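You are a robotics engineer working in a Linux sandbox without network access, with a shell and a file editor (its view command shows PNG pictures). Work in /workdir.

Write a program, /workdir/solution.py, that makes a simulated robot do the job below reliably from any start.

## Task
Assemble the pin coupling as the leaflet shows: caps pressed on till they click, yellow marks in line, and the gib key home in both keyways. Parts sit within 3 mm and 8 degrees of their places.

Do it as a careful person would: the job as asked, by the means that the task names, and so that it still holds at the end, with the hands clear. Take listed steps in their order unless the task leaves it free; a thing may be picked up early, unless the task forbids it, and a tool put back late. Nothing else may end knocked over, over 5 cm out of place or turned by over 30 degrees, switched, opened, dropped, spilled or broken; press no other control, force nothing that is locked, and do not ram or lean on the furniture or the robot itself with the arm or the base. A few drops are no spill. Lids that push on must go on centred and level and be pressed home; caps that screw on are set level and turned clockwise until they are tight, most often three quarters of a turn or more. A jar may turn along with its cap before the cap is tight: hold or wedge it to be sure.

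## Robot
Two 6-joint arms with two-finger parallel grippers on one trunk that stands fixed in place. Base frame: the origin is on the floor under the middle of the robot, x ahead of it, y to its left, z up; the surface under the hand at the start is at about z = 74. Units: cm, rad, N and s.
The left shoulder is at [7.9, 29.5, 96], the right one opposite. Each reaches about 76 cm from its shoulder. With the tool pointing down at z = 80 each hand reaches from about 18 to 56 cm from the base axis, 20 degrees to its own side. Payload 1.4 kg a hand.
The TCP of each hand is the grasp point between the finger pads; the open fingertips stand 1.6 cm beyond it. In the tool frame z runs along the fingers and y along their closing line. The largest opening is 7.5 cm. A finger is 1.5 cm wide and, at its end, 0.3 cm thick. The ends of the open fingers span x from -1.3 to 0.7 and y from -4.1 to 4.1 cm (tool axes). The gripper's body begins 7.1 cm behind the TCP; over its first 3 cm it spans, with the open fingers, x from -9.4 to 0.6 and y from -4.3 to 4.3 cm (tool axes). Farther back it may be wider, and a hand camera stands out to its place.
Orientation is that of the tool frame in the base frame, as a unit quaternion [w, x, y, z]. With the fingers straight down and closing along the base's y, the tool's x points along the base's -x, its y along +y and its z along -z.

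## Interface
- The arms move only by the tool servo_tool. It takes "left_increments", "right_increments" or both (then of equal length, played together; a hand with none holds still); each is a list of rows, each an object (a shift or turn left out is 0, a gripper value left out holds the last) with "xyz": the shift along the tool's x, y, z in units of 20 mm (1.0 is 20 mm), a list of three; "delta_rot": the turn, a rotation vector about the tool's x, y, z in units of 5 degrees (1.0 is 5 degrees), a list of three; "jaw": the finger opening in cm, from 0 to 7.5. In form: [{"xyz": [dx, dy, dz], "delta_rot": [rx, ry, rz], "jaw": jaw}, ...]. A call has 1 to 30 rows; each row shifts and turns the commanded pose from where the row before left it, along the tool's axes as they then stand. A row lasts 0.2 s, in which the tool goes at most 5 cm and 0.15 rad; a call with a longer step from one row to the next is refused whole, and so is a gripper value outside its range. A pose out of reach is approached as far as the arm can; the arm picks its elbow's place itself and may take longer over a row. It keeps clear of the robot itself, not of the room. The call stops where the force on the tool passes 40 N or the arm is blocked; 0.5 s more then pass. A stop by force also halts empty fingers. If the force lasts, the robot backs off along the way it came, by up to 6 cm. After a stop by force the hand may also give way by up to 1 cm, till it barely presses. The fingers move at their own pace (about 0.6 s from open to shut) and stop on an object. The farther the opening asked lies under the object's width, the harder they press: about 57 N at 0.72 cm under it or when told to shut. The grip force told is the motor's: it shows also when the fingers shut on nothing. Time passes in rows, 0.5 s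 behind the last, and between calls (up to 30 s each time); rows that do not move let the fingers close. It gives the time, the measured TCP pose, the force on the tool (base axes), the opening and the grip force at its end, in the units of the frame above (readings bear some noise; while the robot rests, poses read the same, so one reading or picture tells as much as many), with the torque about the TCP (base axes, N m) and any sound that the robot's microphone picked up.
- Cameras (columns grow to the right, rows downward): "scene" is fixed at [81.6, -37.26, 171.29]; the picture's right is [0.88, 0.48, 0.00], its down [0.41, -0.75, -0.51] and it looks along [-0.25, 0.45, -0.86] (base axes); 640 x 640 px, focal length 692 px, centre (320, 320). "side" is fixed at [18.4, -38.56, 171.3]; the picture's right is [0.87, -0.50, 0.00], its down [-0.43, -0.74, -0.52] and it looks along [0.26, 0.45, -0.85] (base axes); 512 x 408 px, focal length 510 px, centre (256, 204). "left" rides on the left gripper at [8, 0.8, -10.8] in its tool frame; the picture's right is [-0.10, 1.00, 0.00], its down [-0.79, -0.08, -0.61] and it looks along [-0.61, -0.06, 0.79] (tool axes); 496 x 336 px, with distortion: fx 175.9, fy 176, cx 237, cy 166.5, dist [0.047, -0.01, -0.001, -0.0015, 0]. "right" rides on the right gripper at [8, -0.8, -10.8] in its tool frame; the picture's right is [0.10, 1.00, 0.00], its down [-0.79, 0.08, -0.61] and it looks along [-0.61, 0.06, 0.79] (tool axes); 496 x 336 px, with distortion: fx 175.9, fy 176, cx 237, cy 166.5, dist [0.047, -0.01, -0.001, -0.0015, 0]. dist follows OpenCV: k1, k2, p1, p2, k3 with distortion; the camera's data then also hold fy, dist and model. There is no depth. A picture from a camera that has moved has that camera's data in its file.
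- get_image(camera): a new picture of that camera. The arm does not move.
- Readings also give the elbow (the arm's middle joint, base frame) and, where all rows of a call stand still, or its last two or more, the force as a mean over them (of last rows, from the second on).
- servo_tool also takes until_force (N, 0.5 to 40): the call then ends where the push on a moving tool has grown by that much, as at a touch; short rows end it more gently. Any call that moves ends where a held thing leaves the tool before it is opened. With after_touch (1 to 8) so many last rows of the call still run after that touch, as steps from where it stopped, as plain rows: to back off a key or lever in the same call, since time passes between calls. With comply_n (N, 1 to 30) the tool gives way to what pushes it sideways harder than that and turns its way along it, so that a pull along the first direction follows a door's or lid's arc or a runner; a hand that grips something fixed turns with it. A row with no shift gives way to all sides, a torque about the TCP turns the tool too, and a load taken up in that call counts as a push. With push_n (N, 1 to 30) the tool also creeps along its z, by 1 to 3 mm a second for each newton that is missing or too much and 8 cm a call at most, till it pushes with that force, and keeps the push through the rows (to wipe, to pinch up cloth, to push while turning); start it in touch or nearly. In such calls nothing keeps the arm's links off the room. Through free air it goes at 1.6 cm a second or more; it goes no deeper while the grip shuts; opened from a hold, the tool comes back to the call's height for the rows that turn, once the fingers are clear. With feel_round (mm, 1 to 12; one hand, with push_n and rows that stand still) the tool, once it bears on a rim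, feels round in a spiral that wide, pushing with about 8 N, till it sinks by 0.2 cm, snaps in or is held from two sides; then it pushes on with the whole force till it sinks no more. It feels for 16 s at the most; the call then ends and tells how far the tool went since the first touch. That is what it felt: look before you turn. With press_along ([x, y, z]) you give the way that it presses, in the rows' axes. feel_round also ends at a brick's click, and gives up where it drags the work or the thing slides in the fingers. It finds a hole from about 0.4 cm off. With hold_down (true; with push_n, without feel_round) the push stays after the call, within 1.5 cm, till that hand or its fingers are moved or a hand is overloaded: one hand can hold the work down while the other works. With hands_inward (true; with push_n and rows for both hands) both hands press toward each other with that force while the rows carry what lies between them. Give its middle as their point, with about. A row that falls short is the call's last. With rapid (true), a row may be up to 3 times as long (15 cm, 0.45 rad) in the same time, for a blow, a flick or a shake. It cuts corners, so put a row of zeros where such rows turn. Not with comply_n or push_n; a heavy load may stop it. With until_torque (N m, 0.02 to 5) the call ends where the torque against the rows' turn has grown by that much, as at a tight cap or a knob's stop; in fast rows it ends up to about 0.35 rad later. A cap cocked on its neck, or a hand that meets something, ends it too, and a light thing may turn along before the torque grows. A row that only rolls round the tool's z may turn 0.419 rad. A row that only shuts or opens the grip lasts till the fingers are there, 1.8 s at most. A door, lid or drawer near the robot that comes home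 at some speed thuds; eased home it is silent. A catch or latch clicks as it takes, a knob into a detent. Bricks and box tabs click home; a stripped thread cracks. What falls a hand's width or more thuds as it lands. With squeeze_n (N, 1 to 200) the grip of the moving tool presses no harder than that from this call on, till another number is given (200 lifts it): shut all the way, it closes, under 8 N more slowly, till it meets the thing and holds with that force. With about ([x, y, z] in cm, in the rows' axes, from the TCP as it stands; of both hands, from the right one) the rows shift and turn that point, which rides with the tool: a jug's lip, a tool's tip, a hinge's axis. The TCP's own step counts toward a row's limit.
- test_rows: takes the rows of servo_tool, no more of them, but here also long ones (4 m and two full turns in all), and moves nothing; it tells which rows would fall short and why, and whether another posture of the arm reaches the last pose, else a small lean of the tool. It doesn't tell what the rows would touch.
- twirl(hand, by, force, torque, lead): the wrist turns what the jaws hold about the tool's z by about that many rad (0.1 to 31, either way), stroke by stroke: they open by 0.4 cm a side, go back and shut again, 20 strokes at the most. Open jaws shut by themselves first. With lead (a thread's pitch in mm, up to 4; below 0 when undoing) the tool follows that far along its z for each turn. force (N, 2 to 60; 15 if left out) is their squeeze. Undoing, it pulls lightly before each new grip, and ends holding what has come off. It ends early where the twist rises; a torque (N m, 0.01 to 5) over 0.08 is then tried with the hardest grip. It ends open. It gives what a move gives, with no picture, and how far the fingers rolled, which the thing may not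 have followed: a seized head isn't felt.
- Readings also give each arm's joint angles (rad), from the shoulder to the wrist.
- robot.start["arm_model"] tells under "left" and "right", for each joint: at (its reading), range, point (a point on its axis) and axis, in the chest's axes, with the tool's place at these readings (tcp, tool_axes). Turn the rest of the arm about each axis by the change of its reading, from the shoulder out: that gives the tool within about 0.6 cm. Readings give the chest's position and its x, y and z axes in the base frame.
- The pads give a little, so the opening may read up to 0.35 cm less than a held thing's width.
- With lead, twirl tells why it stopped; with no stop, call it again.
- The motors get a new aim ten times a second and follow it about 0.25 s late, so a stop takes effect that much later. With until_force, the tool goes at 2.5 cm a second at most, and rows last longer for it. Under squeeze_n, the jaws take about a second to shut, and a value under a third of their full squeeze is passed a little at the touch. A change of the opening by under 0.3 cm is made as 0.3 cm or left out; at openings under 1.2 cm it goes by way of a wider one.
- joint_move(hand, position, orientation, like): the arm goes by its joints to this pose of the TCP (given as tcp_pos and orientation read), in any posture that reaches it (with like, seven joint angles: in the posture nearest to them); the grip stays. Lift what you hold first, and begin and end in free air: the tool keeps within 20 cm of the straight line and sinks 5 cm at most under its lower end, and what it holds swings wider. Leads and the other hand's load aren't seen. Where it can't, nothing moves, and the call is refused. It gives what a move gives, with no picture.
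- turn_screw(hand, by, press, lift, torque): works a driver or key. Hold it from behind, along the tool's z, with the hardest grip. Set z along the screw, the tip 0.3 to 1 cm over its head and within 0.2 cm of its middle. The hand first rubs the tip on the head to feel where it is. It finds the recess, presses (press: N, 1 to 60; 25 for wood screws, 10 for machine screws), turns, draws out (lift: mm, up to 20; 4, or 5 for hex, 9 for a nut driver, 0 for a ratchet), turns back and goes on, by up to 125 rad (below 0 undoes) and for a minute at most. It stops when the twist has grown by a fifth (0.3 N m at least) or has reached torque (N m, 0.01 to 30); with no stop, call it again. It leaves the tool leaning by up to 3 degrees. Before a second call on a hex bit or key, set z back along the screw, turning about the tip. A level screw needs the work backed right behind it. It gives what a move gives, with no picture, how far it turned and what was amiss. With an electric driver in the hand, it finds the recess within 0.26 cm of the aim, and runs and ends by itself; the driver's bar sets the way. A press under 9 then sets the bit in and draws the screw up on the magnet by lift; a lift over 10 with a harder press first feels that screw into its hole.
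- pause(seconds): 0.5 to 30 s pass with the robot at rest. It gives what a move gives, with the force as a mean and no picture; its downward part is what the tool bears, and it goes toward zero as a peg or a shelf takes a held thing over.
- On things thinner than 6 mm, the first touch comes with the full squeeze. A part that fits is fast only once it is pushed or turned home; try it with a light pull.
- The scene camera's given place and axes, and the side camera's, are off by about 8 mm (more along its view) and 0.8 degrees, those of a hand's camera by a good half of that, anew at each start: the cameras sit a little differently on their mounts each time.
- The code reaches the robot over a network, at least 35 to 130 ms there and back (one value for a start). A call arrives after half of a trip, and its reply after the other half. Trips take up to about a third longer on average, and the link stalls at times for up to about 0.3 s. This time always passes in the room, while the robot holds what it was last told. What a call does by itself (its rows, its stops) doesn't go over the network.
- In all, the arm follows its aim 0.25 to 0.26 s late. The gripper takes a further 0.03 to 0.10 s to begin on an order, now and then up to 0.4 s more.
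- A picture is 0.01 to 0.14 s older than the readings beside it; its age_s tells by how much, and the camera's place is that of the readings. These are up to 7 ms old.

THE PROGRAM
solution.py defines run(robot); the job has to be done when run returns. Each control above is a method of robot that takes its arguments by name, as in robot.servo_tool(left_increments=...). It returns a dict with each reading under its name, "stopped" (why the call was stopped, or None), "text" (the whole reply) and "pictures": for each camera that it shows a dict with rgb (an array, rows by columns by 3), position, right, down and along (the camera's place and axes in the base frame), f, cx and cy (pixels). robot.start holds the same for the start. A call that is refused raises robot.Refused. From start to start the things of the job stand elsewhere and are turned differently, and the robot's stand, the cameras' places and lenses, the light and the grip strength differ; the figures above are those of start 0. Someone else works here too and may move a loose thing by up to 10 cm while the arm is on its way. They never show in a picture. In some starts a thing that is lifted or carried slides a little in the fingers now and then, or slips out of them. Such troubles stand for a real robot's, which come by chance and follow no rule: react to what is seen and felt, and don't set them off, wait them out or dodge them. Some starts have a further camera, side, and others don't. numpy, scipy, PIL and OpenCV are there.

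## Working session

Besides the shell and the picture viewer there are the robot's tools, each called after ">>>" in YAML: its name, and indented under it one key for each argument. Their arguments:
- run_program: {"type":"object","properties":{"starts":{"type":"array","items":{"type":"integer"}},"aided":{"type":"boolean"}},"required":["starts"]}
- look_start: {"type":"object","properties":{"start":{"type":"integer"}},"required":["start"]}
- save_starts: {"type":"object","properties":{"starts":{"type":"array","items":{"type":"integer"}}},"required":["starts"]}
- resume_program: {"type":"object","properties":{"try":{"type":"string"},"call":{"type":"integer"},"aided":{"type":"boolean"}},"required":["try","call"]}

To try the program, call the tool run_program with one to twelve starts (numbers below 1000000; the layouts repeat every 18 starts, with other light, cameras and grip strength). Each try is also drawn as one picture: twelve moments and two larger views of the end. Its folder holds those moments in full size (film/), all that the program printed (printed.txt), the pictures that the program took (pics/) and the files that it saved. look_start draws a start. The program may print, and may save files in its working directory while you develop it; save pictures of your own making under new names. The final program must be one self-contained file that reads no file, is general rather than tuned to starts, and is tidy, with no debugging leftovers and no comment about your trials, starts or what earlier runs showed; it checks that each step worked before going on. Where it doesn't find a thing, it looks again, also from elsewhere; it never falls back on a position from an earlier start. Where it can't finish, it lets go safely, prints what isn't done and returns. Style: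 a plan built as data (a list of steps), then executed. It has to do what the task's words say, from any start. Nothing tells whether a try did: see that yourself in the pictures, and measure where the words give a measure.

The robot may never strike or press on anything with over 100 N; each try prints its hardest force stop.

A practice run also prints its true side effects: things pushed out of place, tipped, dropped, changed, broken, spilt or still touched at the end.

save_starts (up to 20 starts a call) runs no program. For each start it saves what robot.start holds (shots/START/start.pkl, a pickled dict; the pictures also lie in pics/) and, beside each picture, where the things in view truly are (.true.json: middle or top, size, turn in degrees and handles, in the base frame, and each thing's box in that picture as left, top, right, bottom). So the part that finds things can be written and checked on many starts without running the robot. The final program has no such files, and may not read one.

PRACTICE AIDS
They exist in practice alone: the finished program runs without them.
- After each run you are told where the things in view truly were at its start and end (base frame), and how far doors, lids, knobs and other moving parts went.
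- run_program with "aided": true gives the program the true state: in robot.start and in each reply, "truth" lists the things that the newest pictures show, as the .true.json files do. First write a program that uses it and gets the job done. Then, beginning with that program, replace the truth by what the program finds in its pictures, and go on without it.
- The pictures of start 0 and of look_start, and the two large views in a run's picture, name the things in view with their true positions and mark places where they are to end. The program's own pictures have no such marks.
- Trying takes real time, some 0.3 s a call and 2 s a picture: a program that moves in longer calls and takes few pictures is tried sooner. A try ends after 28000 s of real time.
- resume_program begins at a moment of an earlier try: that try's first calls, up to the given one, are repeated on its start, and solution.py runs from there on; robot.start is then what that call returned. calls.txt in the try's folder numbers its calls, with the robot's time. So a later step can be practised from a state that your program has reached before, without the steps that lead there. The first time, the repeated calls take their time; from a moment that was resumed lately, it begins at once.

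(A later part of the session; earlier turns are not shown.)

```bash
cd /workdir; wc -l p/*.py; ls runs | tail -20; cat p/80_motion.py
```

```text
    20 p/00_head.py
   101 p/10_geo.py
    73 p/20_kin.py
   198 p/30_shape.py
   199 p/40_parts.py
   264 p/50_view.py
   231 p/60_belief.py
   164 p/70_scene.py
   453 p/72_search.py
   127 p/74_room.py
   249 p/76_grips.py
   150 p/80_motion.py
   187 p/84_lookout.py
   328 p/88_work.py
    55 p/90_plan.py
  2799 total
016_start113
016_start114
016_start115
016_start116
016_start118
016_start120
016_start123
017_start124
017_start125
017_start126
017_start127
017_start128
017_start129
017_start130
017_start131
017_start132
017_start133
017_start134
017_start135
018_start129


# ---------------------------------------------------------------- moving

TAKE_UP = rad(0.03)       # a joint's play is taken up for a move longer than this
LEAST_TURN = rad(1.2)     # the wrist's friction swallows a smaller turn
STIFFNESS = 13.0          # N for each cm that the hand is pushed up from its aim
TOUCH_FORCE = 8.0


class Trouble(Exception):
    """A step didn't go as it should."""


class GiveUp(Exception):
    """A step can't be done."""


def rows_through(poses):
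    """The rows of servo_tool that lead from the first of some poses through the others."""
    rows = []
    for a, b in zip(poses, poses[1:]):
        step = twist_of(inv(a) @ b)
        n = math.ceil(max(norm(step[:3]) / 4.8, norm(step[3:]) / 0.145, 0.1))
        rows += [{"xyz": (turn(-i * step[3:] / n) @ step[:3] / n / 2).tolist(),
                  "delta_rot": (np.degrees(step[3:]) / n / 5).tolist()} for i in range(n)]
    return rows


def trailing(behind, way, most):
    """How far something that follows the joints loosely is behind them after they have gone a way."""
    for step in np.diff(way, axis=0):
        behind = np.clip(behind + step, -most, most)
    return behind


def steadied(hand, T, point):
    """A tool pose with the hand's present turn if that is too near to mend; a point in its frame keeps its place."""
    R = hand.T[:3, :3]
    return T if norm(turn_of(R.T @ T[:3, :3])) > LEAST_TURN else pose(carry(T, point) - R @ point, R)


class Motion:
    """Moves the hands to true poses, making up for the arms' errors, play and friction."""

    def __init__(self, robot, scene):
        self.robot, self.scene, self.clicks = robot, scene, 0

    def other(self, hand):
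        return next(other for other in self.scene.hands.values() if other is not hand)

    def call(self, hand, rows, **options):
        """Plays some rows and takes in the readings. Returns whether it went unstopped."""
        before = hand.q
        try:
            reply = self.robot.servo_tool(**{hand.name + "_increments": rows}, **options)
        except self.robot.Refused as refusal:
            raise Trouble(f"a move was refused: {refusal}") from None
        for each in self.scene.hands.values():
            each.read(reply)
        self.clicks += any(sound in str(reply.get("heard")) for sound in ("snap", "click"))
        hand.play = trailing(hand.play, [before, hand.q], PLAY)
        hand.lag = np.where(abs(hand.q - before) > TAKE_UP, np.sign(hand.q - before) * LAG, hand.lag)
        hand.stir(hand.q - before, 3 if reply["stopped"] or "push_n" in options else 1)
        if hand.held and not hand.grips(hand.hold):
            self.scene.lose(hand.held)
            name, hand.held = hand.held.kind.name, None
            raise Trouble(f"the {name} left the fingers")
        return not reply["stopped"]

    def play(self, hand, way, jaw=None, **options):
        """Takes a hand through true joint angles. Returns whether it got there."""
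        q, (play, lag), first = hand.true_q, (hand.play, hand.lag), (hand.play, hand.lag)
        readings, aims = [hand.q], [hand.q + lag]
        for target in way:
            sense = np.sign(target - q)
            q, play, lag = np.where(abs(target - q) > TAKE_UP, (target, sense * PLAY, sense * LAG), (q, play, lag))
            readings.append(hand.reading_for(target) + play)
            aims.append(readings[-1] + lag)
        rows = rows_through([chain(hand.side, aim)[0] for aim in aims])
        if jaw is not None:
            rows[0]["jaw"] = float(min(jaw, 7.5))
        if not all(self.call(hand, rows[at:at + 30], **options) for at in range(0, len(rows), 30)):
            return False
        hand.play, hand.lag = trailing(first[0], readings[:-1] + [hand.q], PLAY), trailing(first[1], aims, LAG)
        self.scene.belief.stamp += 1
        return norm((chain(hand.side, way[-1])[0] - hand.T)[:3, 3]) < 1.5

    def jaw(self, hand, width, **options):
        self.call(hand, [{"jaw": float(min(width, 7.5))}], **options)

    def line(self, hand, *poses, step=1.0, partly=False, **options):
        """Goes straight from pose to pose; if partly, no farther than the arm reaches."""
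        way = [q for a, b in zip((hand.T, *poses), poses) for q in straight(hand.side, a, b, step)]
        least = min(-0.035, hand.leeway_at(hand.true_q) - 0.005)
        within = list(takewhile(lambda q: hand.leeway_at(q) > least, way))
        if len(within) < len(way) and not partly:
            raise Trouble(f"the {hand.name} hand can't reach that far")
        return bool(within) and self.play(hand, within, **options)

    def lower(self, hand, T, force, step=0.3, up=Z):
        """Goes level to over a pose and then down to it, unless it touches something first."""
        return self.line(hand, shifted(T, up * (up @ (hand.T - T)[:3, 3])), T, step=step, until_force=force)

    def rise(self, hand, free, height, up=Z):
        """Draws the hand straight up until it is free, and on to a height; a load on it swallows part of a lift."""
        clear, goal = shifted(hand.T, free * up), hover_of(hand, hand.T, height)
        for _ in range(3):
            self.line(hand, *[clear] * bool(hand.T[2, 3] < clear[2, 3]), goal, step=0.7, partly=True)
            if hand.T[2, 3] > goal[2, 3] - 0.5:
                return

    def press(self, hand, force, up, **options):
        """Pushes down with a force and takes the load off again."""
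        self.call(hand, [{"xyz": [0, 0, 0]}] * 5, push_n=force, press_along=(-up @ hand.T[:3, :3]).tolist(), **options)
        load = (hand.force - hand.idle) @ up
        if load > 4:
            self.line(hand, shifted(hand.T, (load - 2) / STIFFNESS * up))

    def travel(self, hand, T, then=None, jaw=None):
        """Goes to a pose by a clear way. The other hand makes room there, and at the pose that comes then."""
        other, needed = self.other(hand), balls_at(hand, T, T if then is None else then)
        for attempt, care in enumerate((1.0, 1.0, 0.5, 0.1)):
            if attempt or balls_gap(other.balls(), needed) < ARM_GAP:
                if not self.park(other, needed, 5.0 * attempt) or attempt > 2:
                    self.park(hand)
                    self.park(other, needed, 5.0 * attempt)
            way = find_way(Room(self.scene), hand, other, T, max(hand.width, jaw or 0), care)
            if way and self.play(hand, way, jaw):
                return
            needed = np.concatenate([needed, hand.balls()], axis=1)
        raise Trouble(f"no way for the {hand.name} hand")

    def park(self, hand, needed=None, spare=0.0):
        """Draws a hand back, so far that the balls that the other arm needs are free, if it can with some to spare."""
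        room = Room(self.scene)
        parks = [(math.inf if needed is None else balls_gap(balls_at(hand, T), needed) - ARM_GAP, T)
                 for T in parks_of(hand.side) if room.hand_gap(T, hand.width) > 1]
        for care, (gap, T) in product(CARES, sorted(parks, key=lambda park: max(spare - park[0], 0))):
            if gap > 0 and norm((hand.T - T)[:3, 3]) < 2:
                return True
            way = gap > 0 and find_way(room, hand, self.other(hand), T, hand.width, care)
            if way:
                return self.play(hand, way)
        return False

    def park_both(self):
        """Returns whether both hands are drawn back."""
        left, right = self.scene.hands.values()
        return (self.park(left) & self.park(right)) or (self.park(left) & self.park(right))
```

```bash
cd /workdir; cat p/20_kin.py p/60_belief.py
```

```text
# ---------------------------------------------------------------- the arms' geometry

SIDES = {"left": 1, "right": -1}
LINKS = (((6, 0, 96), Z, 0), ((2, 0, 0), Y, 0), ((0, 0, 26.4), Y, -math.pi / 2),
         ((24.5, 0, 6), Y, -math.pi / 2), ((0, 0, -7.4), X, 0), ((0, 0, 0), Z, 0))
UPPER_ARM, FOREARM, FOREARM_BEND = 26.4, math.hypot(24.5, 6), math.atan2(6, 24.5)
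WRIST_TO_TCP = np.array([4.4, 0, 16.63])
WRIST_MOTOR = 7.0     # how far it stands out along the fifth joint's axis
LOW = np.array([-2.58, -1.53, -3.0, -1.53, -1.53, -2.05])
HIGH = np.array([2.58, 2.05, 3.05, 1.53, 1.53, 2.05])
DOWN = np.diag([-1.0, 1.0, -1.0])


def root_of(side):
    return np.array([6.0, 30.0 * side, 96.0])


def chain(side, q):
    """The tool's pose at the joint angles q, and each joint's place and axis."""
    p, R, places, axes = 30.0 * side * Y, np.eye(3), [], []
    for (link, axis, zero), angle in zip(LINKS, q):
        p = p + R @ link
        R = R @ turn(axis * (angle + zero))
        places.append(p)
        axes.append(R @ axis)
    return pose(p + R @ DOWN @ WRIST_TO_TCP, R @ DOWN), np.array(places), np.array(axes)


def angles_of(side, T):
    """The joint angles for a tool pose. Beyond the arm's length the elbow comes out bent backward."""
    wrist = T[:3, 3] - T[:3, :3] @ WRIST_TO_TCP - root_of(side)
    swing = azimuth(wrist)
    M = turn(-swing * Z) @ T[:3, :3] @ DOWN
    pitch = math.atan2(M[0, 2], M[2, 2])
    u, v = math.hypot(*wrist[:2]) - 2 + 7.4 * math.sin(pitch), wrist[2] + 7.4 * math.cos(pitch)
    c = (u * u + v * v - UPPER_ARM ** 2 - FOREARM ** 2) / (2 * UPPER_ARM * FOREARM)
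    bend = math.acos(max(c, -1)) if c <= 1 else -math.acosh(c)
    shoulder = math.atan2(u, v) - math.atan2(FOREARM * math.sin(bend), UPPER_ARM + FOREARM * math.cos(bend))
    elbow = bend + FOREARM_BEND
    return np.array([swing, shoulder, elbow, pitch - shoulder - elbow + math.pi,
                     -math.asin(np.clip(M[1, 2], -1, 1)), math.atan2(M[1, 0], M[1, 1])])


def leeway(q):
    """How far the joints are from their limits; the elbow counts by the turn of the hand that it could make up for."""
    return min((q - LOW).min(), (HIGH - q).min(), 0.3 * (q[2] - FOREARM_BEND - 0.2))


def attitude(heading, tilt):
    """The fingers point down and, by tilt, toward the heading; they close on a level line across it."""
    return turn(heading * Z) @ turn(-tilt * Y) @ DOWN


def tilt_of(T):
    return math.atan2(-T[2, 0], -T[2, 2])


def sag_rates(places, axes, tool, load):
    """The torque of the arm's weight and its load on joints 2 to 5, each as a share of its usual size."""
    masses = np.array([1.2, 1.0, 0.45, 0.4, 0.7, load])
    centres = np.array([places[1:3].mean(0), places[2:4].mean(0), places[3:5].mean(0),
                        places[4], carry(tool, (-4.4, 0, -9.6)), tool[:3, 3]])
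    torques = [0.098 * masses[j - 1:] @ np.cross(centres[j - 1:] - places[j], -Z) @ axes[j] for j in range(1, 5)]
    return np.array(torques) / (8, 5, 1, 1)


def mount_of(side):
    """The hand camera's nominal pose in the tool frame."""
    along = unit(np.array([-0.609, -0.060 * side, 0.791]))
    right = unit(np.cross(along, Z))
    return pose((8, 0.8 * side, -10.8), np.c_[right, np.cross(along, right), along])


# ---------------------------------------------------------------- what is known, and how well

class Belief:
    """The joint covariance of the errors of all frames."""

    def __init__(self):
        self.P, self.members, self.stamp = np.zeros((0, 0)), [], 0

    def add(self, member, spread):
        member.at = len(self.P) + np.arange(len(spread))
        self.P = block_diag(self.P, spread)
        self.members.append(member)

    def drop(self, member):
        self.members.remove(member)
        self.P = np.delete(np.delete(self.P, member.at, 0), member.at, 1)
        for other in self.members:
            if other.at[0] > member.at[0]:
                other.at = other.at - len(member.at)

    def loosen(self, at, spread, keep=1.0):
        self.P[at] *= np.reshape(keep, (-1, 1))
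        self.P[:, at] *= keep
        self.P[np.ix_(at, at)] += spread

    def recast(self, at, A):
        """These errors are A times all the errors from now on."""
        self.P[at] = A @ self.P
        self.P[:, at] = self.P @ A.T

    def absorb(self, A, H, g):
        """Learns that H A errors = g, where H is the information."""
        PA = self.P @ A.T
        gain = PA @ np.linalg.inv(np.eye(len(H)) + H @ A @ PA)
        self.P -= gain @ H @ PA.T
        self.P = (self.P + self.P.T) / 2
        errors = gain @ g
        for member in self.members:
            member.correct(errors[member.at])
        self.stamp += 1


class Frame:
    """A pose in a parent frame, or in the base frame if there is none."""

    def __init__(self, belief, local, spread, parent=None):
        self.belief, self.local, self.parent, self.stamp = belief, local, parent, None
        belief.add(self, spread)

    @property
    def T(self):
        if self.stamp != self.belief.stamp:
            self.world, self.stamp = self.locate(), self.belief.stamp
        return self.world

    def locate(self):
        return self.parent.T @ self.local if self.parent else self.local

    def correct(self, errors):
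        self.local = self.local @ twist(errors)

    def rates(self):
        """The twist in the base frame that each error gives this frame."""
        J = self.parent.rates() if self.parent else np.zeros((6, len(self.belief.P)))
        J[:, self.at] += adjoint(self.T)
        return J

    def rates_from(self, other):
        """The same in its own frame, as seen from another."""
        return adjoint(inv(self.T)) @ (self.rates() - (other.rates() if other else 0))

    def doubt(self, other=None):
        A = self.rates_from(other)
        return A @ self.belief.P @ A.T

    def attach(self, parent):
        """From now on it moves with that parent."""
        self.belief.recast(self.at, self.rates_from(parent))
        self.local, self.parent = inv(parent.T) @ self.T if parent else self.T, parent

    def copy(self):
        """A frame that stays where this one is now."""
        twin = Frame(self.belief, self.T, np.zeros((6, 6)))
        self.belief.recast(twin.at, self.rates_from(None))
        return twin

    def loosen(self, spread):
        self.belief.loosen(self.at, spread)

    def rebase(self, V):
        """The pose V in this frame is the frame from now on."""
        self.belief.recast(self.at, adjoint(inv(V)) @ np.eye(len(self.belief.P))[self.at])
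        self.local = self.local @ V
        self.belief.stamp += 1

    def reset(self, local, spread, parent=None):
        """Forgets what was known of it."""
        self.belief.loosen(self.at, spread, 0.0)
        self.local, self.parent = local, parent
        self.belief.stamp += 1


class Thing(Frame):
    def __init__(self, belief, kind, local, spread, parent=None):
        super().__init__(belief, local, spread, parent)
        self.kind, self.state, self.merit = kind, "loose" if kind.holds else "fixed", 0.0
        self.turn_known = kind is not SHAFT
        self.checked = False     # whether it is sure how it rests
        self.depth = 0.0         # how far it has to be lifted to come free

    @property
    def middle(self):
        return carry(self.T, self.kind.shape.middle)

    @property
    def is_sure(self):
        return self.merit >= (FAIR_MERIT if self.checked or not self.kind.holds else SURE_MERIT)


OFFSETS = np.radians([0.6, 0.6, 0.6, 2.5, 2.0, 2.5])        # how far each joint may be from its motor's angle
SAGS = np.radians([0.3, 0.0, 0.4, 0.8])                     # how far joints 2 to 5 give under their usual load
DRIFT = np.radians([0.1, 0.12, 0.15, 0.25, 0.25, 0.25])     # how far each joint strays from the model with posture
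JITTER = np.radians([0.11, 0.06, 0.06, 0.09, 0.08, 0.08])   # and from one move to the next
PLAY = np.radians([0.11, 0, 0, 0, 0, 0])                    # how far its link trails its reading
LAG = np.radians([0.03, 0.2, 0.07, 0.21, 0.2, 0.2])         # and its reading its command

# The robot tells the tool's place with a fixed shift, which makes up for the offsets in its usual posture.
SHIFT, SHIFT_RATES = (0, 0, 0.3), np.degrees([[0, 0.3, 0.6, 0.42, 0, 0], [0] * 6, [0, 0.3, 0.23, -0.06, 0, 0]])


class Hand(Frame):
    """The true tool frame of one arm. Its errors: a shift, 6 joint offsets, 4 sags and 6 passing joint errors."""

    def __init__(self, belief, name, reply):
        sizes = np.diag(np.r_[0.25, 0.3, 0.2, OFFSETS, np.radians([0.5] * 4), DRIFT])
        sizes[:3, 3:9] = SHIFT_RATES * OFFSETS
        super().__init__(belief, None, sizes @ sizes.T)
        self.name, self.side = name, SIDES[name]
        self.errors, self.play, self.lag = np.r_[SHIFT, np.zeros(6), SAGS, np.zeros(6)], np.zeros(6), np.zeros(6)
        self.held, self.hold, self.finger_looks = None, None, 0
        self.read(reply)
        self.idle = self.force     # what the force reads while nothing pushes on the hand
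        self.camera = Frame(belief, mount_of(self.side), spread_of(0.3, 0.3, 0.7, 0.45, 0.45, 0.45), self)

    def read(self, reply):
        w, x, y, z = reply[self.name + "_orientation"]
        self.told = pose(reply[self.name + "_tcp_pos"], Rotation.from_quat([x, y, z, w]).as_matrix())
        self.width, self.force = reply[self.name + "_grip_width"], np.array(reply[self.name + "_ft_force"])
        self.correct(0.0)
        self.shares = self.shares_at(self.q)
        self.belief.stamp += 1

    def correct(self, errors):
        self.errors = self.errors + errors
        self.q = angles_of(self.side, shifted(self.told, self.errors[:3]))     # of the motors

    def shares_at(self, q):
        """How each of the arm's errors adds to each joint's angle."""
        tool, places, axes = chain(self.side, q)
        rates = sag_rates(places, axes, tool, self.held.kind.mass if self.held else 0.0)
        return np.c_[np.zeros((6, 3)), np.eye(6), np.eye(6)[:, 1:5] * rates, np.eye(6)]

    @property
    def true_q(self):
        return self.q + self.shares @ self.errors - self.play

    def locate(self):
        tool, self.places, self.axes = chain(self.side, self.true_q)
        return tool

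    def rates(self):
        self.locate()
        J = np.zeros((6, len(self.belief.P)))
        J[:, self.at] = np.r_[np.cross(self.places, self.axes).T, self.axes.T] @ self.shares
        J[:3, self.at[:3]] = np.eye(3)
        return J

    def stir(self, travel, strain=1.0):
        """After a move in which the joints went that far, the passing errors are known less well."""
        keep = 0.97 * math.exp(-norm(travel) / 0.6)
        self.errors[-6:] *= keep
        self.belief.loosen(self.at[-6:], np.diag((1 - keep ** 2) * DRIFT ** 2 + (strain * JITTER) ** 2), keep)
        self.belief.stamp += 1

    def reading_for(self, q):
        """Where the motors stand, but for their play, when the joints truly stand at q."""
        return q - self.shares_at(q - self.shares @ self.errors) @ self.errors

    def leeway_at(self, q):
        """How far the joints and their motors are from their limits when the joints truly stand at q."""
        return min(leeway(q - self.shares @ self.errors), (HIGH - q).min() + 0.03, (q - LOW).min() + 0.03)

    @property
    def shape(self):
        return gripper(round(self.width, 2))

    def grips(self, hold):
        return 0.7 * hold.width - 0.2 < self.width < hold.width + 0.3

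    def balls(self, q=None):
        """The balls round the arm at true joint angles, and round where its motors then put it."""
        q = self.true_q if q is None else q
        return np.array([arm_balls(self.side, q), arm_balls(self.side, q - self.shares @ self.errors)])

    def allow_slip(self, shift, angle, along_sight=0.0):
        """The held part may have slid and turned between the pads, and more so where the hand's camera can't tell."""
        pads = inv(self.held.local) @ pose(carry(self.held.local, self.hold.pinch))
        sight = np.r_[along_sight * unit(carry(inv(self.held.local), self.camera.local[:3, 3]) - self.hold.pinch), 0, 0, 0]
        self.held.loosen(spread_in(pads, spread_of(shift, 0.1 * shift, shift, 0.1 * angle, angle, 0.1 * angle)) + np.outer(sight, sight))


def arm_balls(side, q):
    """Balls that take in an arm: x, y, z and radius."""
    tool, places, axes = chain(side, q)
    links = [(places[1], places[2], 4.5), (places[2], places[3], 5.5), (places[3], places[4], 5.0),
             (places[4], carry(tool, (-4.4, 0, -7)), 5.5)]
    balls = [np.r_[a + (b - a) * s, r] for a, b, r in links for s in np.linspace(0, 1, int(norm(b - a) / 4) + 2)]
    hand = [(-1.5, 0, -2, 3.8), (-4.4, 4, -6.5, 4.5), (-4.4, -4, -6.5, 4.5), (3.5, 0, -12, 1.8), (8.4, 0, -11.8, 2.5)]
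    balls.append(np.r_[places[4] + WRIST_MOTOR * axes[4], 3.5])
    return np.array(balls + [np.r_[carry(tool, b[:3]), b[3]] for b in hand])


def arm_shape(side, q):
    """An arm's links, the motor on its wrist and its camera, roughly, in the base frame."""
    tool, places, axes = chain(side, q)
    star = np.vstack([np.eye(3), -np.eye(3), unit(block((-1, 1), (-1, 1), (-1, 1)).corners)])
    links = [(a, b, 5.0) for a, b in zip(places[1:4], places[2:5])] + [(places[4], places[4] + WRIST_MOTOR * axes[4], 4.5)]
    return Shape(*[Hull(np.vstack([a + r * star, b + r * star])) for a, b, r in links],
                 *[Hull(carry(tool, solid.corners)) for solid in HAND_CAMERA])
```

```bash
cd /workdir; cat p/74_room.py p/76_grips.py
```

```text
# ---------------------------------------------------------------- room to move in

STAND = Shape(block((-20, 16.5), (-44, 44), (0, 86)), block((-20, 11), (-36, 36), (0, 130)))
ARM_GAP = 5.0       # between the balls of the two arms
TRAVEL_GAP = 1.5    # round a travelling hand
SAFE_HEIGHT = TABLE + 8.5     # over all loose things, wherever they may be
CARES = (1.0, 0.5, 0.1)       # shares of the usual room round the hand and its joints, to be tried in turn


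class Room:
    """What the hands have to keep clear of, as it stands now."""

    def __init__(self, scene, but=None, care=1.0):
        placed = [(STAND, pose())] + [(thing.kind.shape, thing.T) for thing in scene.things
                                      if thing is not but and thing.state != "held"]
        self.shapes = [(shape, inv(T)) for shape, T in placed]
        self.middles = np.array([carry(T, shape.middle) for shape, T in placed])
        self.radii = np.array([shape.radius for shape, _ in placed])
        self.right_end, self.left_end = scene.ends
        self.need = care * hand_skin()[:, 4]

    def gap(self, points, need):
        """The least room to spare, up to 3 cm, round points that each need some."""
        _, y, z = points.T
        gap = min(3.0, (np.minimum(z - TABLE, np.minimum(self.left_end - y, y - self.right_end)) - need).min())
        near = cdist(self.middles, points) < self.radii[:, None] + need + gap
        for i in np.flatnonzero(near.any(1)):
            shape, back = self.shapes[i]
            gap = min(gap, (shape.distance(carry(back, points[near[i]])) - (need + 0 * y)[near[i]]).min())
        return gap

    def hand_gap(self, T, width):
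        return self.gap(carry(T, hand_points(width)), self.need)


def hand_points(width):
    return hand_skin()[:, :3] + np.outer(hand_skin()[:, 3] * width / 2, Y)


def balls_gap(ours, theirs):
    return min((cdist(a[:, :3], b[:, :3]) - a[:, 3:] - b[:, 3]).min() for a, b in zip(ours, theirs))


def balls_at(hand, *poses):
    return np.concatenate([hand.balls(angles_of(hand.side, T)) for T in poses], axis=1)


def straight(side, start, end, step):
    """The joint angles along a straight move."""
    shift, spin = end[:3, 3] - start[:3, 3], turn_of(start[:3, :3].T @ end[:3, :3])
    n = max(1, math.ceil(norm(shift) / step), math.ceil(norm(spin) / 0.1))
    return [angles_of(side, pose(start[:3, 3] + s * shift, start[:3, :3] @ turn(s * spin))) for s in np.arange(1, n + 1) / n]


def raised(hand, T, height):
    """A pose lifted to at least that height, and drawn toward the shoulder as far as it then has to be."""
    inward = unit((root_of(hand.side) - T[:3, 3]) * (1, 1, 0))
    for back in (0, 1, 2, 4, 7, 11, -3, -6) if height > T[2, 3] else ():
        lifted = shifted(T, (height - T[2, 3]) * Z + back * inward)
        if hand.leeway_at(angles_of(hand.side, lifted)) > 0.02:
            return lifted
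    return raised(hand, T, height - 2) if height > T[2, 3] else T


def paced(side, corners):
    """A way through joint angles, its corners rounded and cut into rows that start and end gently."""
    corners = [q for a, b in zip(corners, corners[1:]) for q in np.linspace(a, b, 4)[:-1]] + [corners[-1]]
    for _ in range(2):
        corners = [corners[0]] + [a + s * (b - a) for a, b in zip(corners, corners[1:]) for s in (0.25, 0.75)] + [corners[-1]]
    poses = [chain(side, q)[0] for q in corners]
    steps = [twist_of(inv(a) @ b) for a, b in zip(poses, poses[1:])]
    gone = np.cumsum([0] + [max(norm(d[:3]) / 3.6, norm(d[3:]) / 0.12) + 1e-6 for d in steps])
    pace = np.cumsum([0.5] + [1] * max(0, math.ceil(gone[-1] - 1.4)) + [0.6, 0.3])
    return list(np.array([np.interp(pace * gone[-1] / pace[-1], gone, q) for q in np.transpose(corners)]).T)


def parks_of(side):
    """Poses in which a hand waits, ever farther out of the other's way."""
    return [pose(root_of(side) + reach * spun(rad(swing * side))[:3, 0] + 3 * Z, attitude(rad(swing * side), rad(tilt)))
            for reach, swing, tilt in ((27, 6, 10), (21, 15, 0), (22, 35, 0), (22, 60, 0))]


def detours(hand, goal):
    """Ever longer lists of joint angles by which a hand may go to a pose."""
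    held = carry(hand.held.local, hand.held.kind.shape.corners) if hand.held else np.zeros((0, 3))
    below = [(np.vstack([held, PAD_END * Z]) @ -T[2, :3]).max() for T in (hand.T, goal)]
    far, top = norm((goal - hand.T)[:2, 3]) > 5, max(hand.T[2, 3], goal[2, 3])

    def ends(height):
        return [angles_of(hand.side, raised(hand, T, max(height, far * (SAFE_HEIGHT + hang)))) for T, hang in zip((hand.T, goal), below)]

    for height in (0, top + 2, top + 5, top + 9, top + 14):
        yield ends(height)
    first, last = ends(top + 5)
    for park in parks_of(hand.side)[:2]:
        yield [first, angles_of(hand.side, park), last]
    for aside in np.random.default_rng(0).normal(0, (0.5, 0.4, 0.4, 0.4, 0.1, 0.4), (16, 6)):
        if hand.leeway_at((first + last) / 2 + aside) > 0.05:
            yield [first, (first + last) / 2 + aside, last]


def find_way(room, hand, other, goal, width, care=1.0):
    """Rows of joint angles that take a hand to a pose clear of everything, or None."""
    balls, start, end = other.balls(), hand.true_q, angles_of(hand.side, goal)

    def room_at(q):
        T = chain(hand.side, q)[0]
        gap = room.hand_gap(T, width)
        if hand.held:
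            gap = min(gap, room.gap(carry(T @ hand.held.local, hand.held.kind.shape.skin), 0.0))
        return gap, T[:3, 3]

    ends, apart = [room_at(start), room_at(end)], min(ARM_GAP, balls_gap(hand.balls(), balls)) - 1.5 + care

    def is_clear(q):
        if balls_gap(hand.balls(q), balls) < apart:
            return False
        gap, p = room_at(q)
        return gap > min([care * TRAVEL_GAP] + [there - 0.3 + care * (0.2 + 0.15 * norm(p - end)) for there, end in ends])

    for vias in detours(hand, goal) if is_clear(end) else ():
        way = paced(hand.side, [start, *vias, end])
        if all(is_clear(q) for a, b in zip([start] + way, way) for q in ((a + b) / 2, b)):
            return way
    return None


# ---------------------------------------------------------------- choosing grips

TILTS = np.radians([-32, -25, -15, -5, 5, 15, 25, 33, 40, 46, 51, 55, 58, 62])
SPINS = [spun(rad(angle)) for angle in range(0, 360, 15)]
KEY_SPINS = [spun(rad(angle)) for angle in range(-45, 46, 15)]     # closing fingers turn the key in a round hole
ASKEW = np.radians([0, 22, -22])                                   # and a part that lies, though a long round one may slip
MARGINS = {0.7: 0.0, 0.45: 0.3, 0.25: 1.0}     # room between an open finger and the part, and its cost
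REGRIP_COST, RETRY_COST = 4.0, 3.0
STEEPEST = rad(63)     # tilt of the fingers, unless there is no other way
PLAY_ALONG = 0.3       # by which the fingers may miss their place along a part that lies
TOPPLE = 104           # the tilt from which a cap that is upside down falls on its side


@dataclass(eq=False)
class Grip:
    hold: Hold
    local: np.ndarray     # the part's pose in the tool frame


@dataclass(eq=False)
class Stance:
    """How a hand stands to a part that it takes or puts down."""
    cost: float
    hand: Hand
    grip: Grip
    variant: np.ndarray   # a turn of the part that makes no difference to the job
    opening: float
    lift: float           # how much higher the part and the open fingers are free

    def tool(self, P):
        return P @ self.variant @ inv(self.grip.local)


@dataclass
class Route:
    """A grip for a part and the seat that it takes the part to, with the cost of the whole way."""
    cost: float = math.inf
    pick: Stance = None
    seat: Seat = None


def pad_point(tilt, rise):
    """The point of a pad that is to meet a part, that high over the pad's lowest corner."""
    ahead, _, up = attitude(0, tilt)
    outline = np.array([(PAD_NEAR, 0, -4), (PAD_NEAR, 0, PAD_END), (PAD_FAR, 0, PAD_END), (pad_far_edge(-4), 0, -4)])
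    u, h = outline @ ahead, outline @ up
    k = h.argmin()
    near, far = np.interp(h[k] + rise, h[k::-1], u[k::-1]), np.interp(h[k] + rise, h[k:], u[k:])
    return up * (h[k] + rise) + ahead * min((near + far) / 2, near + 0.6)


def pinching(point, heading, tilt, rise):
    R = attitude(heading, tilt)
    return pose(point - R @ pad_point(tilt, rise), R)


def fingertips(T):
    """The height of the fingers' lowest corner."""
    return carry(T, [(PAD_NEAR, 0, PAD_END), (PAD_FAR, 0, PAD_END)])[:, 2].min()


def variants_of(kind):
    return [pose()] if kind.keyed else SPINS


def is_sound(kind, grip, play=0.0):
    """Whether the fingers meet the part with their pads alone, also with some play along it."""
    def gap(more, along=0.0):
        return kind.shape.distance(carry(inv(grip.local), hand_points(grip.hold.width + more)) + along * Z).min()
    return gap(-0.4) < 0.02 < min(gap(0.2, along) for along in {-play, 0.0, play})


@lru_cache(maxsize=20)
def upright_grips(kind):
    grips = [Grip(hold, inv(pinching(hold.pinch, rad(heading), tilt, hold.rise)))
             for hold in kind.holds for heading in hold.headings for tilt in TILTS]
    return [grip for grip in grips if is_sound(kind, grip)]


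def lying_grips(kind, P, care):
    """The grips for a part that doesn't stand, each with the end of it that is to come up."""
    ground, grips = carry(P, kind.shape.corners)[:, 2].min(), []
    ends = [pose()] + [pose(2 * kind.shape.middle[2] * Z, turn(math.pi * Y))] * kind.two_way
    headings = azimuth(P[:3, 2]) + np.radians([0, 180] if P[2, 2] > -0.9 else np.arange(0, 360, 30))
    for hold in [hold for hold in kind.holds if abs(P[2, 2]) < 0.3 or not hold.endwise]:
        for V in ends[:1 if hold.pinch[2] == kind.shape.middle[2] else 2]:
            point = carry(P @ V, hold.pinch)
            rises = {min(rise, point[2] - ground - 0.14) for rise in (0.65, 0.4)}
            angles = ASKEW[:1 if hold.endwise or (kind in (PIN, SHAFT) and care == CARES[0]) else 3]
            variants = [inv(P) @ pose(point) @ spun(angle) @ pose(-point) @ P @ V for angle in angles]
            grips += [(Grip(hold, inv(pinching(point, heading + hold.endwise * math.pi / 2, tilt, rise)) @ P @ V), variants)
                      for heading, tilt, rise in product(headings, TILTS, rises)]
    return [(grip, variants) for grip, variants in grips if is_sound(kind, grip, care * PLAY_ALONG * (not grip.hold.endwise))]


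def hover_of(hand, T, height):
    """The pose that high over a tool's pose, drawn back along the fingers' gap as far as it has to be."""
    behind = unit(np.cross(Z, T[:3, 1]))
    hovers = [shifted(T, height * Z + back * behind) for back in (0, 1, 2.5, 4)]
    return next((hover for hover in hovers if hand.leeway_at(angles_of(hand.side, hover)) > 0.02), hovers[0])


def awkwardness(hand, T, depth, least):
    """What speaks against a tool pose from which the hand also has to rise by depth."""
    q = angles_of(hand.side, T)
    spare = hand.leeway_at(q)
    if spare > least:
        spare = min(spare, hand.leeway_at(angles_of(hand.side, shifted(T, (depth + 0.4) * Z))))
    if spare <= least:
        return math.inf
    return 0.12 / (spare + 0.02) + ((tilt_of(T) - rad(15)) / rad(35)) ** 2 + 0.1 * q[5] ** 2


class Planner:
    """Finds how to bring one part to a seat: at once, or by way of places where it is gripped anew."""

    def __init__(self, scene, thing, care=1.0):
        self.scene, self.thing, self.kind, self.room = scene, thing, thing.kind, Room(scene, thing, care)
        self.care, self.least_leeway, self.steepest = care, 0.02 * care, STEEPEST / care

    def stance(self, hand, grip, P, variants, depth):
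        """The best way to have the part at P in that grip, or None."""
        best, tools = None, P @ np.array(variants) @ inv(grip.local)
        lowest = (tools[:, 2, :3] @ hand_points(grip.hold.width).T + tools[:, 2, 3:]).min(1)
        clear = [height > TABLE and tilt_of(T) < self.steepest for height, T in zip(lowest, tools)]
        tools, variants = tools[clear], list(compress(variants, clear))
        wider = [2.2 * abs(V[1, 0]) * (self.kind is KEY) + 1.8 * norm(V[:2, 2]) for V in variants]
        costs = [awkwardness(hand, T, depth, self.least_leeway) + grip.hold.cost + more * (1 if is_upright(P) else 4) + RETRY_COST * self.scene.failures(hand, T)
                 for T, more in zip(tools, wider)]
        for i in np.argsort(costs):
            if costs[i] >= (best.cost if best else math.inf):
                break
            lift = max(depth, carry(P, self.kind.shape.corners)[:, 2].max() - fingertips(tools[i])) + 1.2
            hover = hover_of(hand, tools[i], lift)
            for margin, cost in MARGINS.items() if hand.leeway_at(angles_of(hand.side, hover)) > self.least_leeway else ():
                opening = grip.hold.width + 2 * margin + wider[i]
                gap = self.room.hand_gap(tools[i], opening)
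                if gap > 0 and all(self.room.hand_gap(T, opening) > 0 for T in (hover, (hover + tools[i]) / 2)):
                    cost += costs[i] + 4 * max(0.25 - gap, 0)
                    if not best or cost < best.cost:
                        best = Stance(cost, hand, grip, variants[i], opening, lift)
                    break
        return best

    def picks(self, P, depth, variants=None):
        """The ways to take the part from a pose, the best first."""
        if is_upright(P):
            grips = [(grip, variants or variants_of(self.kind)) for grip in upright_grips(self.kind)]
        else:
            grips = lying_grips(self.kind, P, self.care)
        stances = [self.stance(hand, grip, P, variants, depth) for hand in self.scene.hands.values() for grip, variants in grips]
        return sorted(filter(None, stances), key=lambda stance: stance.cost)

    def put(self, hand, grip, seat, short=0.0):
        """The best way to have the part in a seat, or that much short of it."""
        stance = self.stance(hand, grip, seat.over(short), variants_of(self.kind), max(seat.depth - short, 0))
        if stance and seat.lean:
            leant = self.stance(hand, grip, seat.leant().over(short), [stance.variant], 0)
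            return leant and replace(leant, cost=(leant.cost + stance.cost) / 2, lift=max(leant.lift, stance.lift))
        return stance and replace(stance, lift=stance.lift + short)

    def leg(self, picks, seat, limit=math.inf):
        """The best route to a seat with one of some grips; it has no grip if none costs less than the limit."""
        best = Route()
        for pick in picks:
            if pick.cost >= min(best.cost, limit):
                break
            put = self.put(pick.hand, pick.grip, seat)
            if put and pick.cost + put.cost < min(best.cost, limit):
                best = Route(pick.cost + put.cost, pick, seat)
        return best

    @cached_property
    def free_spots(self):
        """Points on the table with room for the part, those that both hands reach best first."""
        around = disc(max(self.kind.shape.radius + 2, 4), 0.5)
        around, spots = np.c_[around, np.full(len(around), 0.7)], []
        grid = [np.array([x, y, TABLE]) for x in range(24, 62, 2) for y in range(-40, 41, 2)]
        for p in sorted(grid, key=lambda p: sum((norm(p - root_of(side)) - 42) ** 2 for side in SIDES.values())):
            if (len(spots) < 12 and all(norm(p - q) > 7 for q in spots)
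                    and (norm(self.scene.bare - p, axis=1) < 4).sum() > 40 and self.room.gap(p + around, 0.0) > 0.1):
                spots.append(p)
        return spots

    def stands(self, anyhow=False):
        """Places where the part can stand for a while, the safest first."""
        places = sockets_for(self.scene, self.kind, self.thing)
        if 0 in self.kind.rests or anyhow:
            places += [Seat(None, pose(p)) for p in self.free_spots]
        return [replace(seat, local=seat.local @ V) for seat in places for V in (SPINS[::2] if self.kind.keyed else [pose()])]

    def on_table(self, tilts, spots, rolls=None):
        return [Seat(None, resting(self.kind, p, TABLE, *angles))
                for p in spots for angles in product(rolls or self.kind.rolls, tilts, range(0, 360, 30))]

    def beds(self):
        """Places where it can lie, or from which it falls on its side."""
        tilts = [tilt for tilt in self.kind.rests if 0 < abs(tilt) < 180] + [TOPPLE] * (180 in self.kind.rests)
        return self.on_table(tilts, self.free_spots)

    def by_stand(self, picks, seat, best):
        """The best route to a seat by way of a stand, unless another one is better."""
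        lasts = self.picks(seat.T, seat.depth)[:40]
        for stand in self.stands():
            extra = REGRIP_COST + 4 * (self.kind is PIN and not stand.rims)
            second = self.leg(lasts, replace(stand.leant(), lean=0), best.cost - extra - picks[0].cost)
            first = self.leg(picks[:40], stand, best.cost - extra - second.cost) if second.pick else Route()
            if first.pick:
                best = replace(first, cost=first.cost + second.cost + extra)
        return best

    def to_seat(self, picks, seat):
        """The best route to a seat, by way of a stand if that is better."""
        best = self.leg(picks, seat) if self.thing.turn_known else Route()
        return self.by_stand(picks, seat, best) if self.thing.turn_known and best.cost > REGRIP_COST + 2 else best

    def to_stand(self, picks):
        """The best route that brings a lying part to stand."""
        best = Route()
        for stand in self.stands() + self.on_table([self.kind.slant] * bool(self.kind.slant), self.free_spots[:3]):
            best = min(best, self.leg(picks, stand, best.cost), key=lambda route: route.cost)
        return best

    def to_bed(self, picks, seat):
        """A route that lays a part down elsewhere, from where it can be brought to a seat or to stand."""
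        firsts = sorted((self.leg(picks[:30], bed) for bed in self.beds()), key=lambda route: route.cost)
        for first in [route for route in firsts[:20] if route.pick]:
            seconds = self.picks(first.seat.T, 0.0)
            if (self.thing.turn_known and self.leg(seconds, seat).pick) or self.to_stand(seconds).pick:
                return first
        return Route()

    def to_open_ground(self, picks):
        """A route that takes a leaning part as it is to where it has nothing to lean on."""
        roll, tilt, _ = Rotation.from_matrix(self.thing.T[:3, :3]).as_euler("zyz", degrees=True)
        return min((self.leg(picks[:10], place) for place in self.on_table([tilt], self.free_spots[:4], [roll])),
                   key=lambda route: route.cost, default=Route())

    def route(self, seat):
        """The first stretch of the best way to a seat."""
        thing = self.thing
        picks = self.picks(thing.T, thing.depth, KEY_SPINS if self.kind is KEY and thing.depth < 2 else None)
        ways = [partial(self.to_seat, picks, seat)]
        if not is_upright(thing.T):
            ways.insert(0 if self.kind.slant else 1, partial(self.to_stand, picks))
            ways += [partial(self.to_bed, picks, seat)] + [partial(self.to_open_ground, picks)] * (not lies_flat(self.kind, thing.T))
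        return next((route for route in (way() for way in ways if picks) if route.pick), Route())
```

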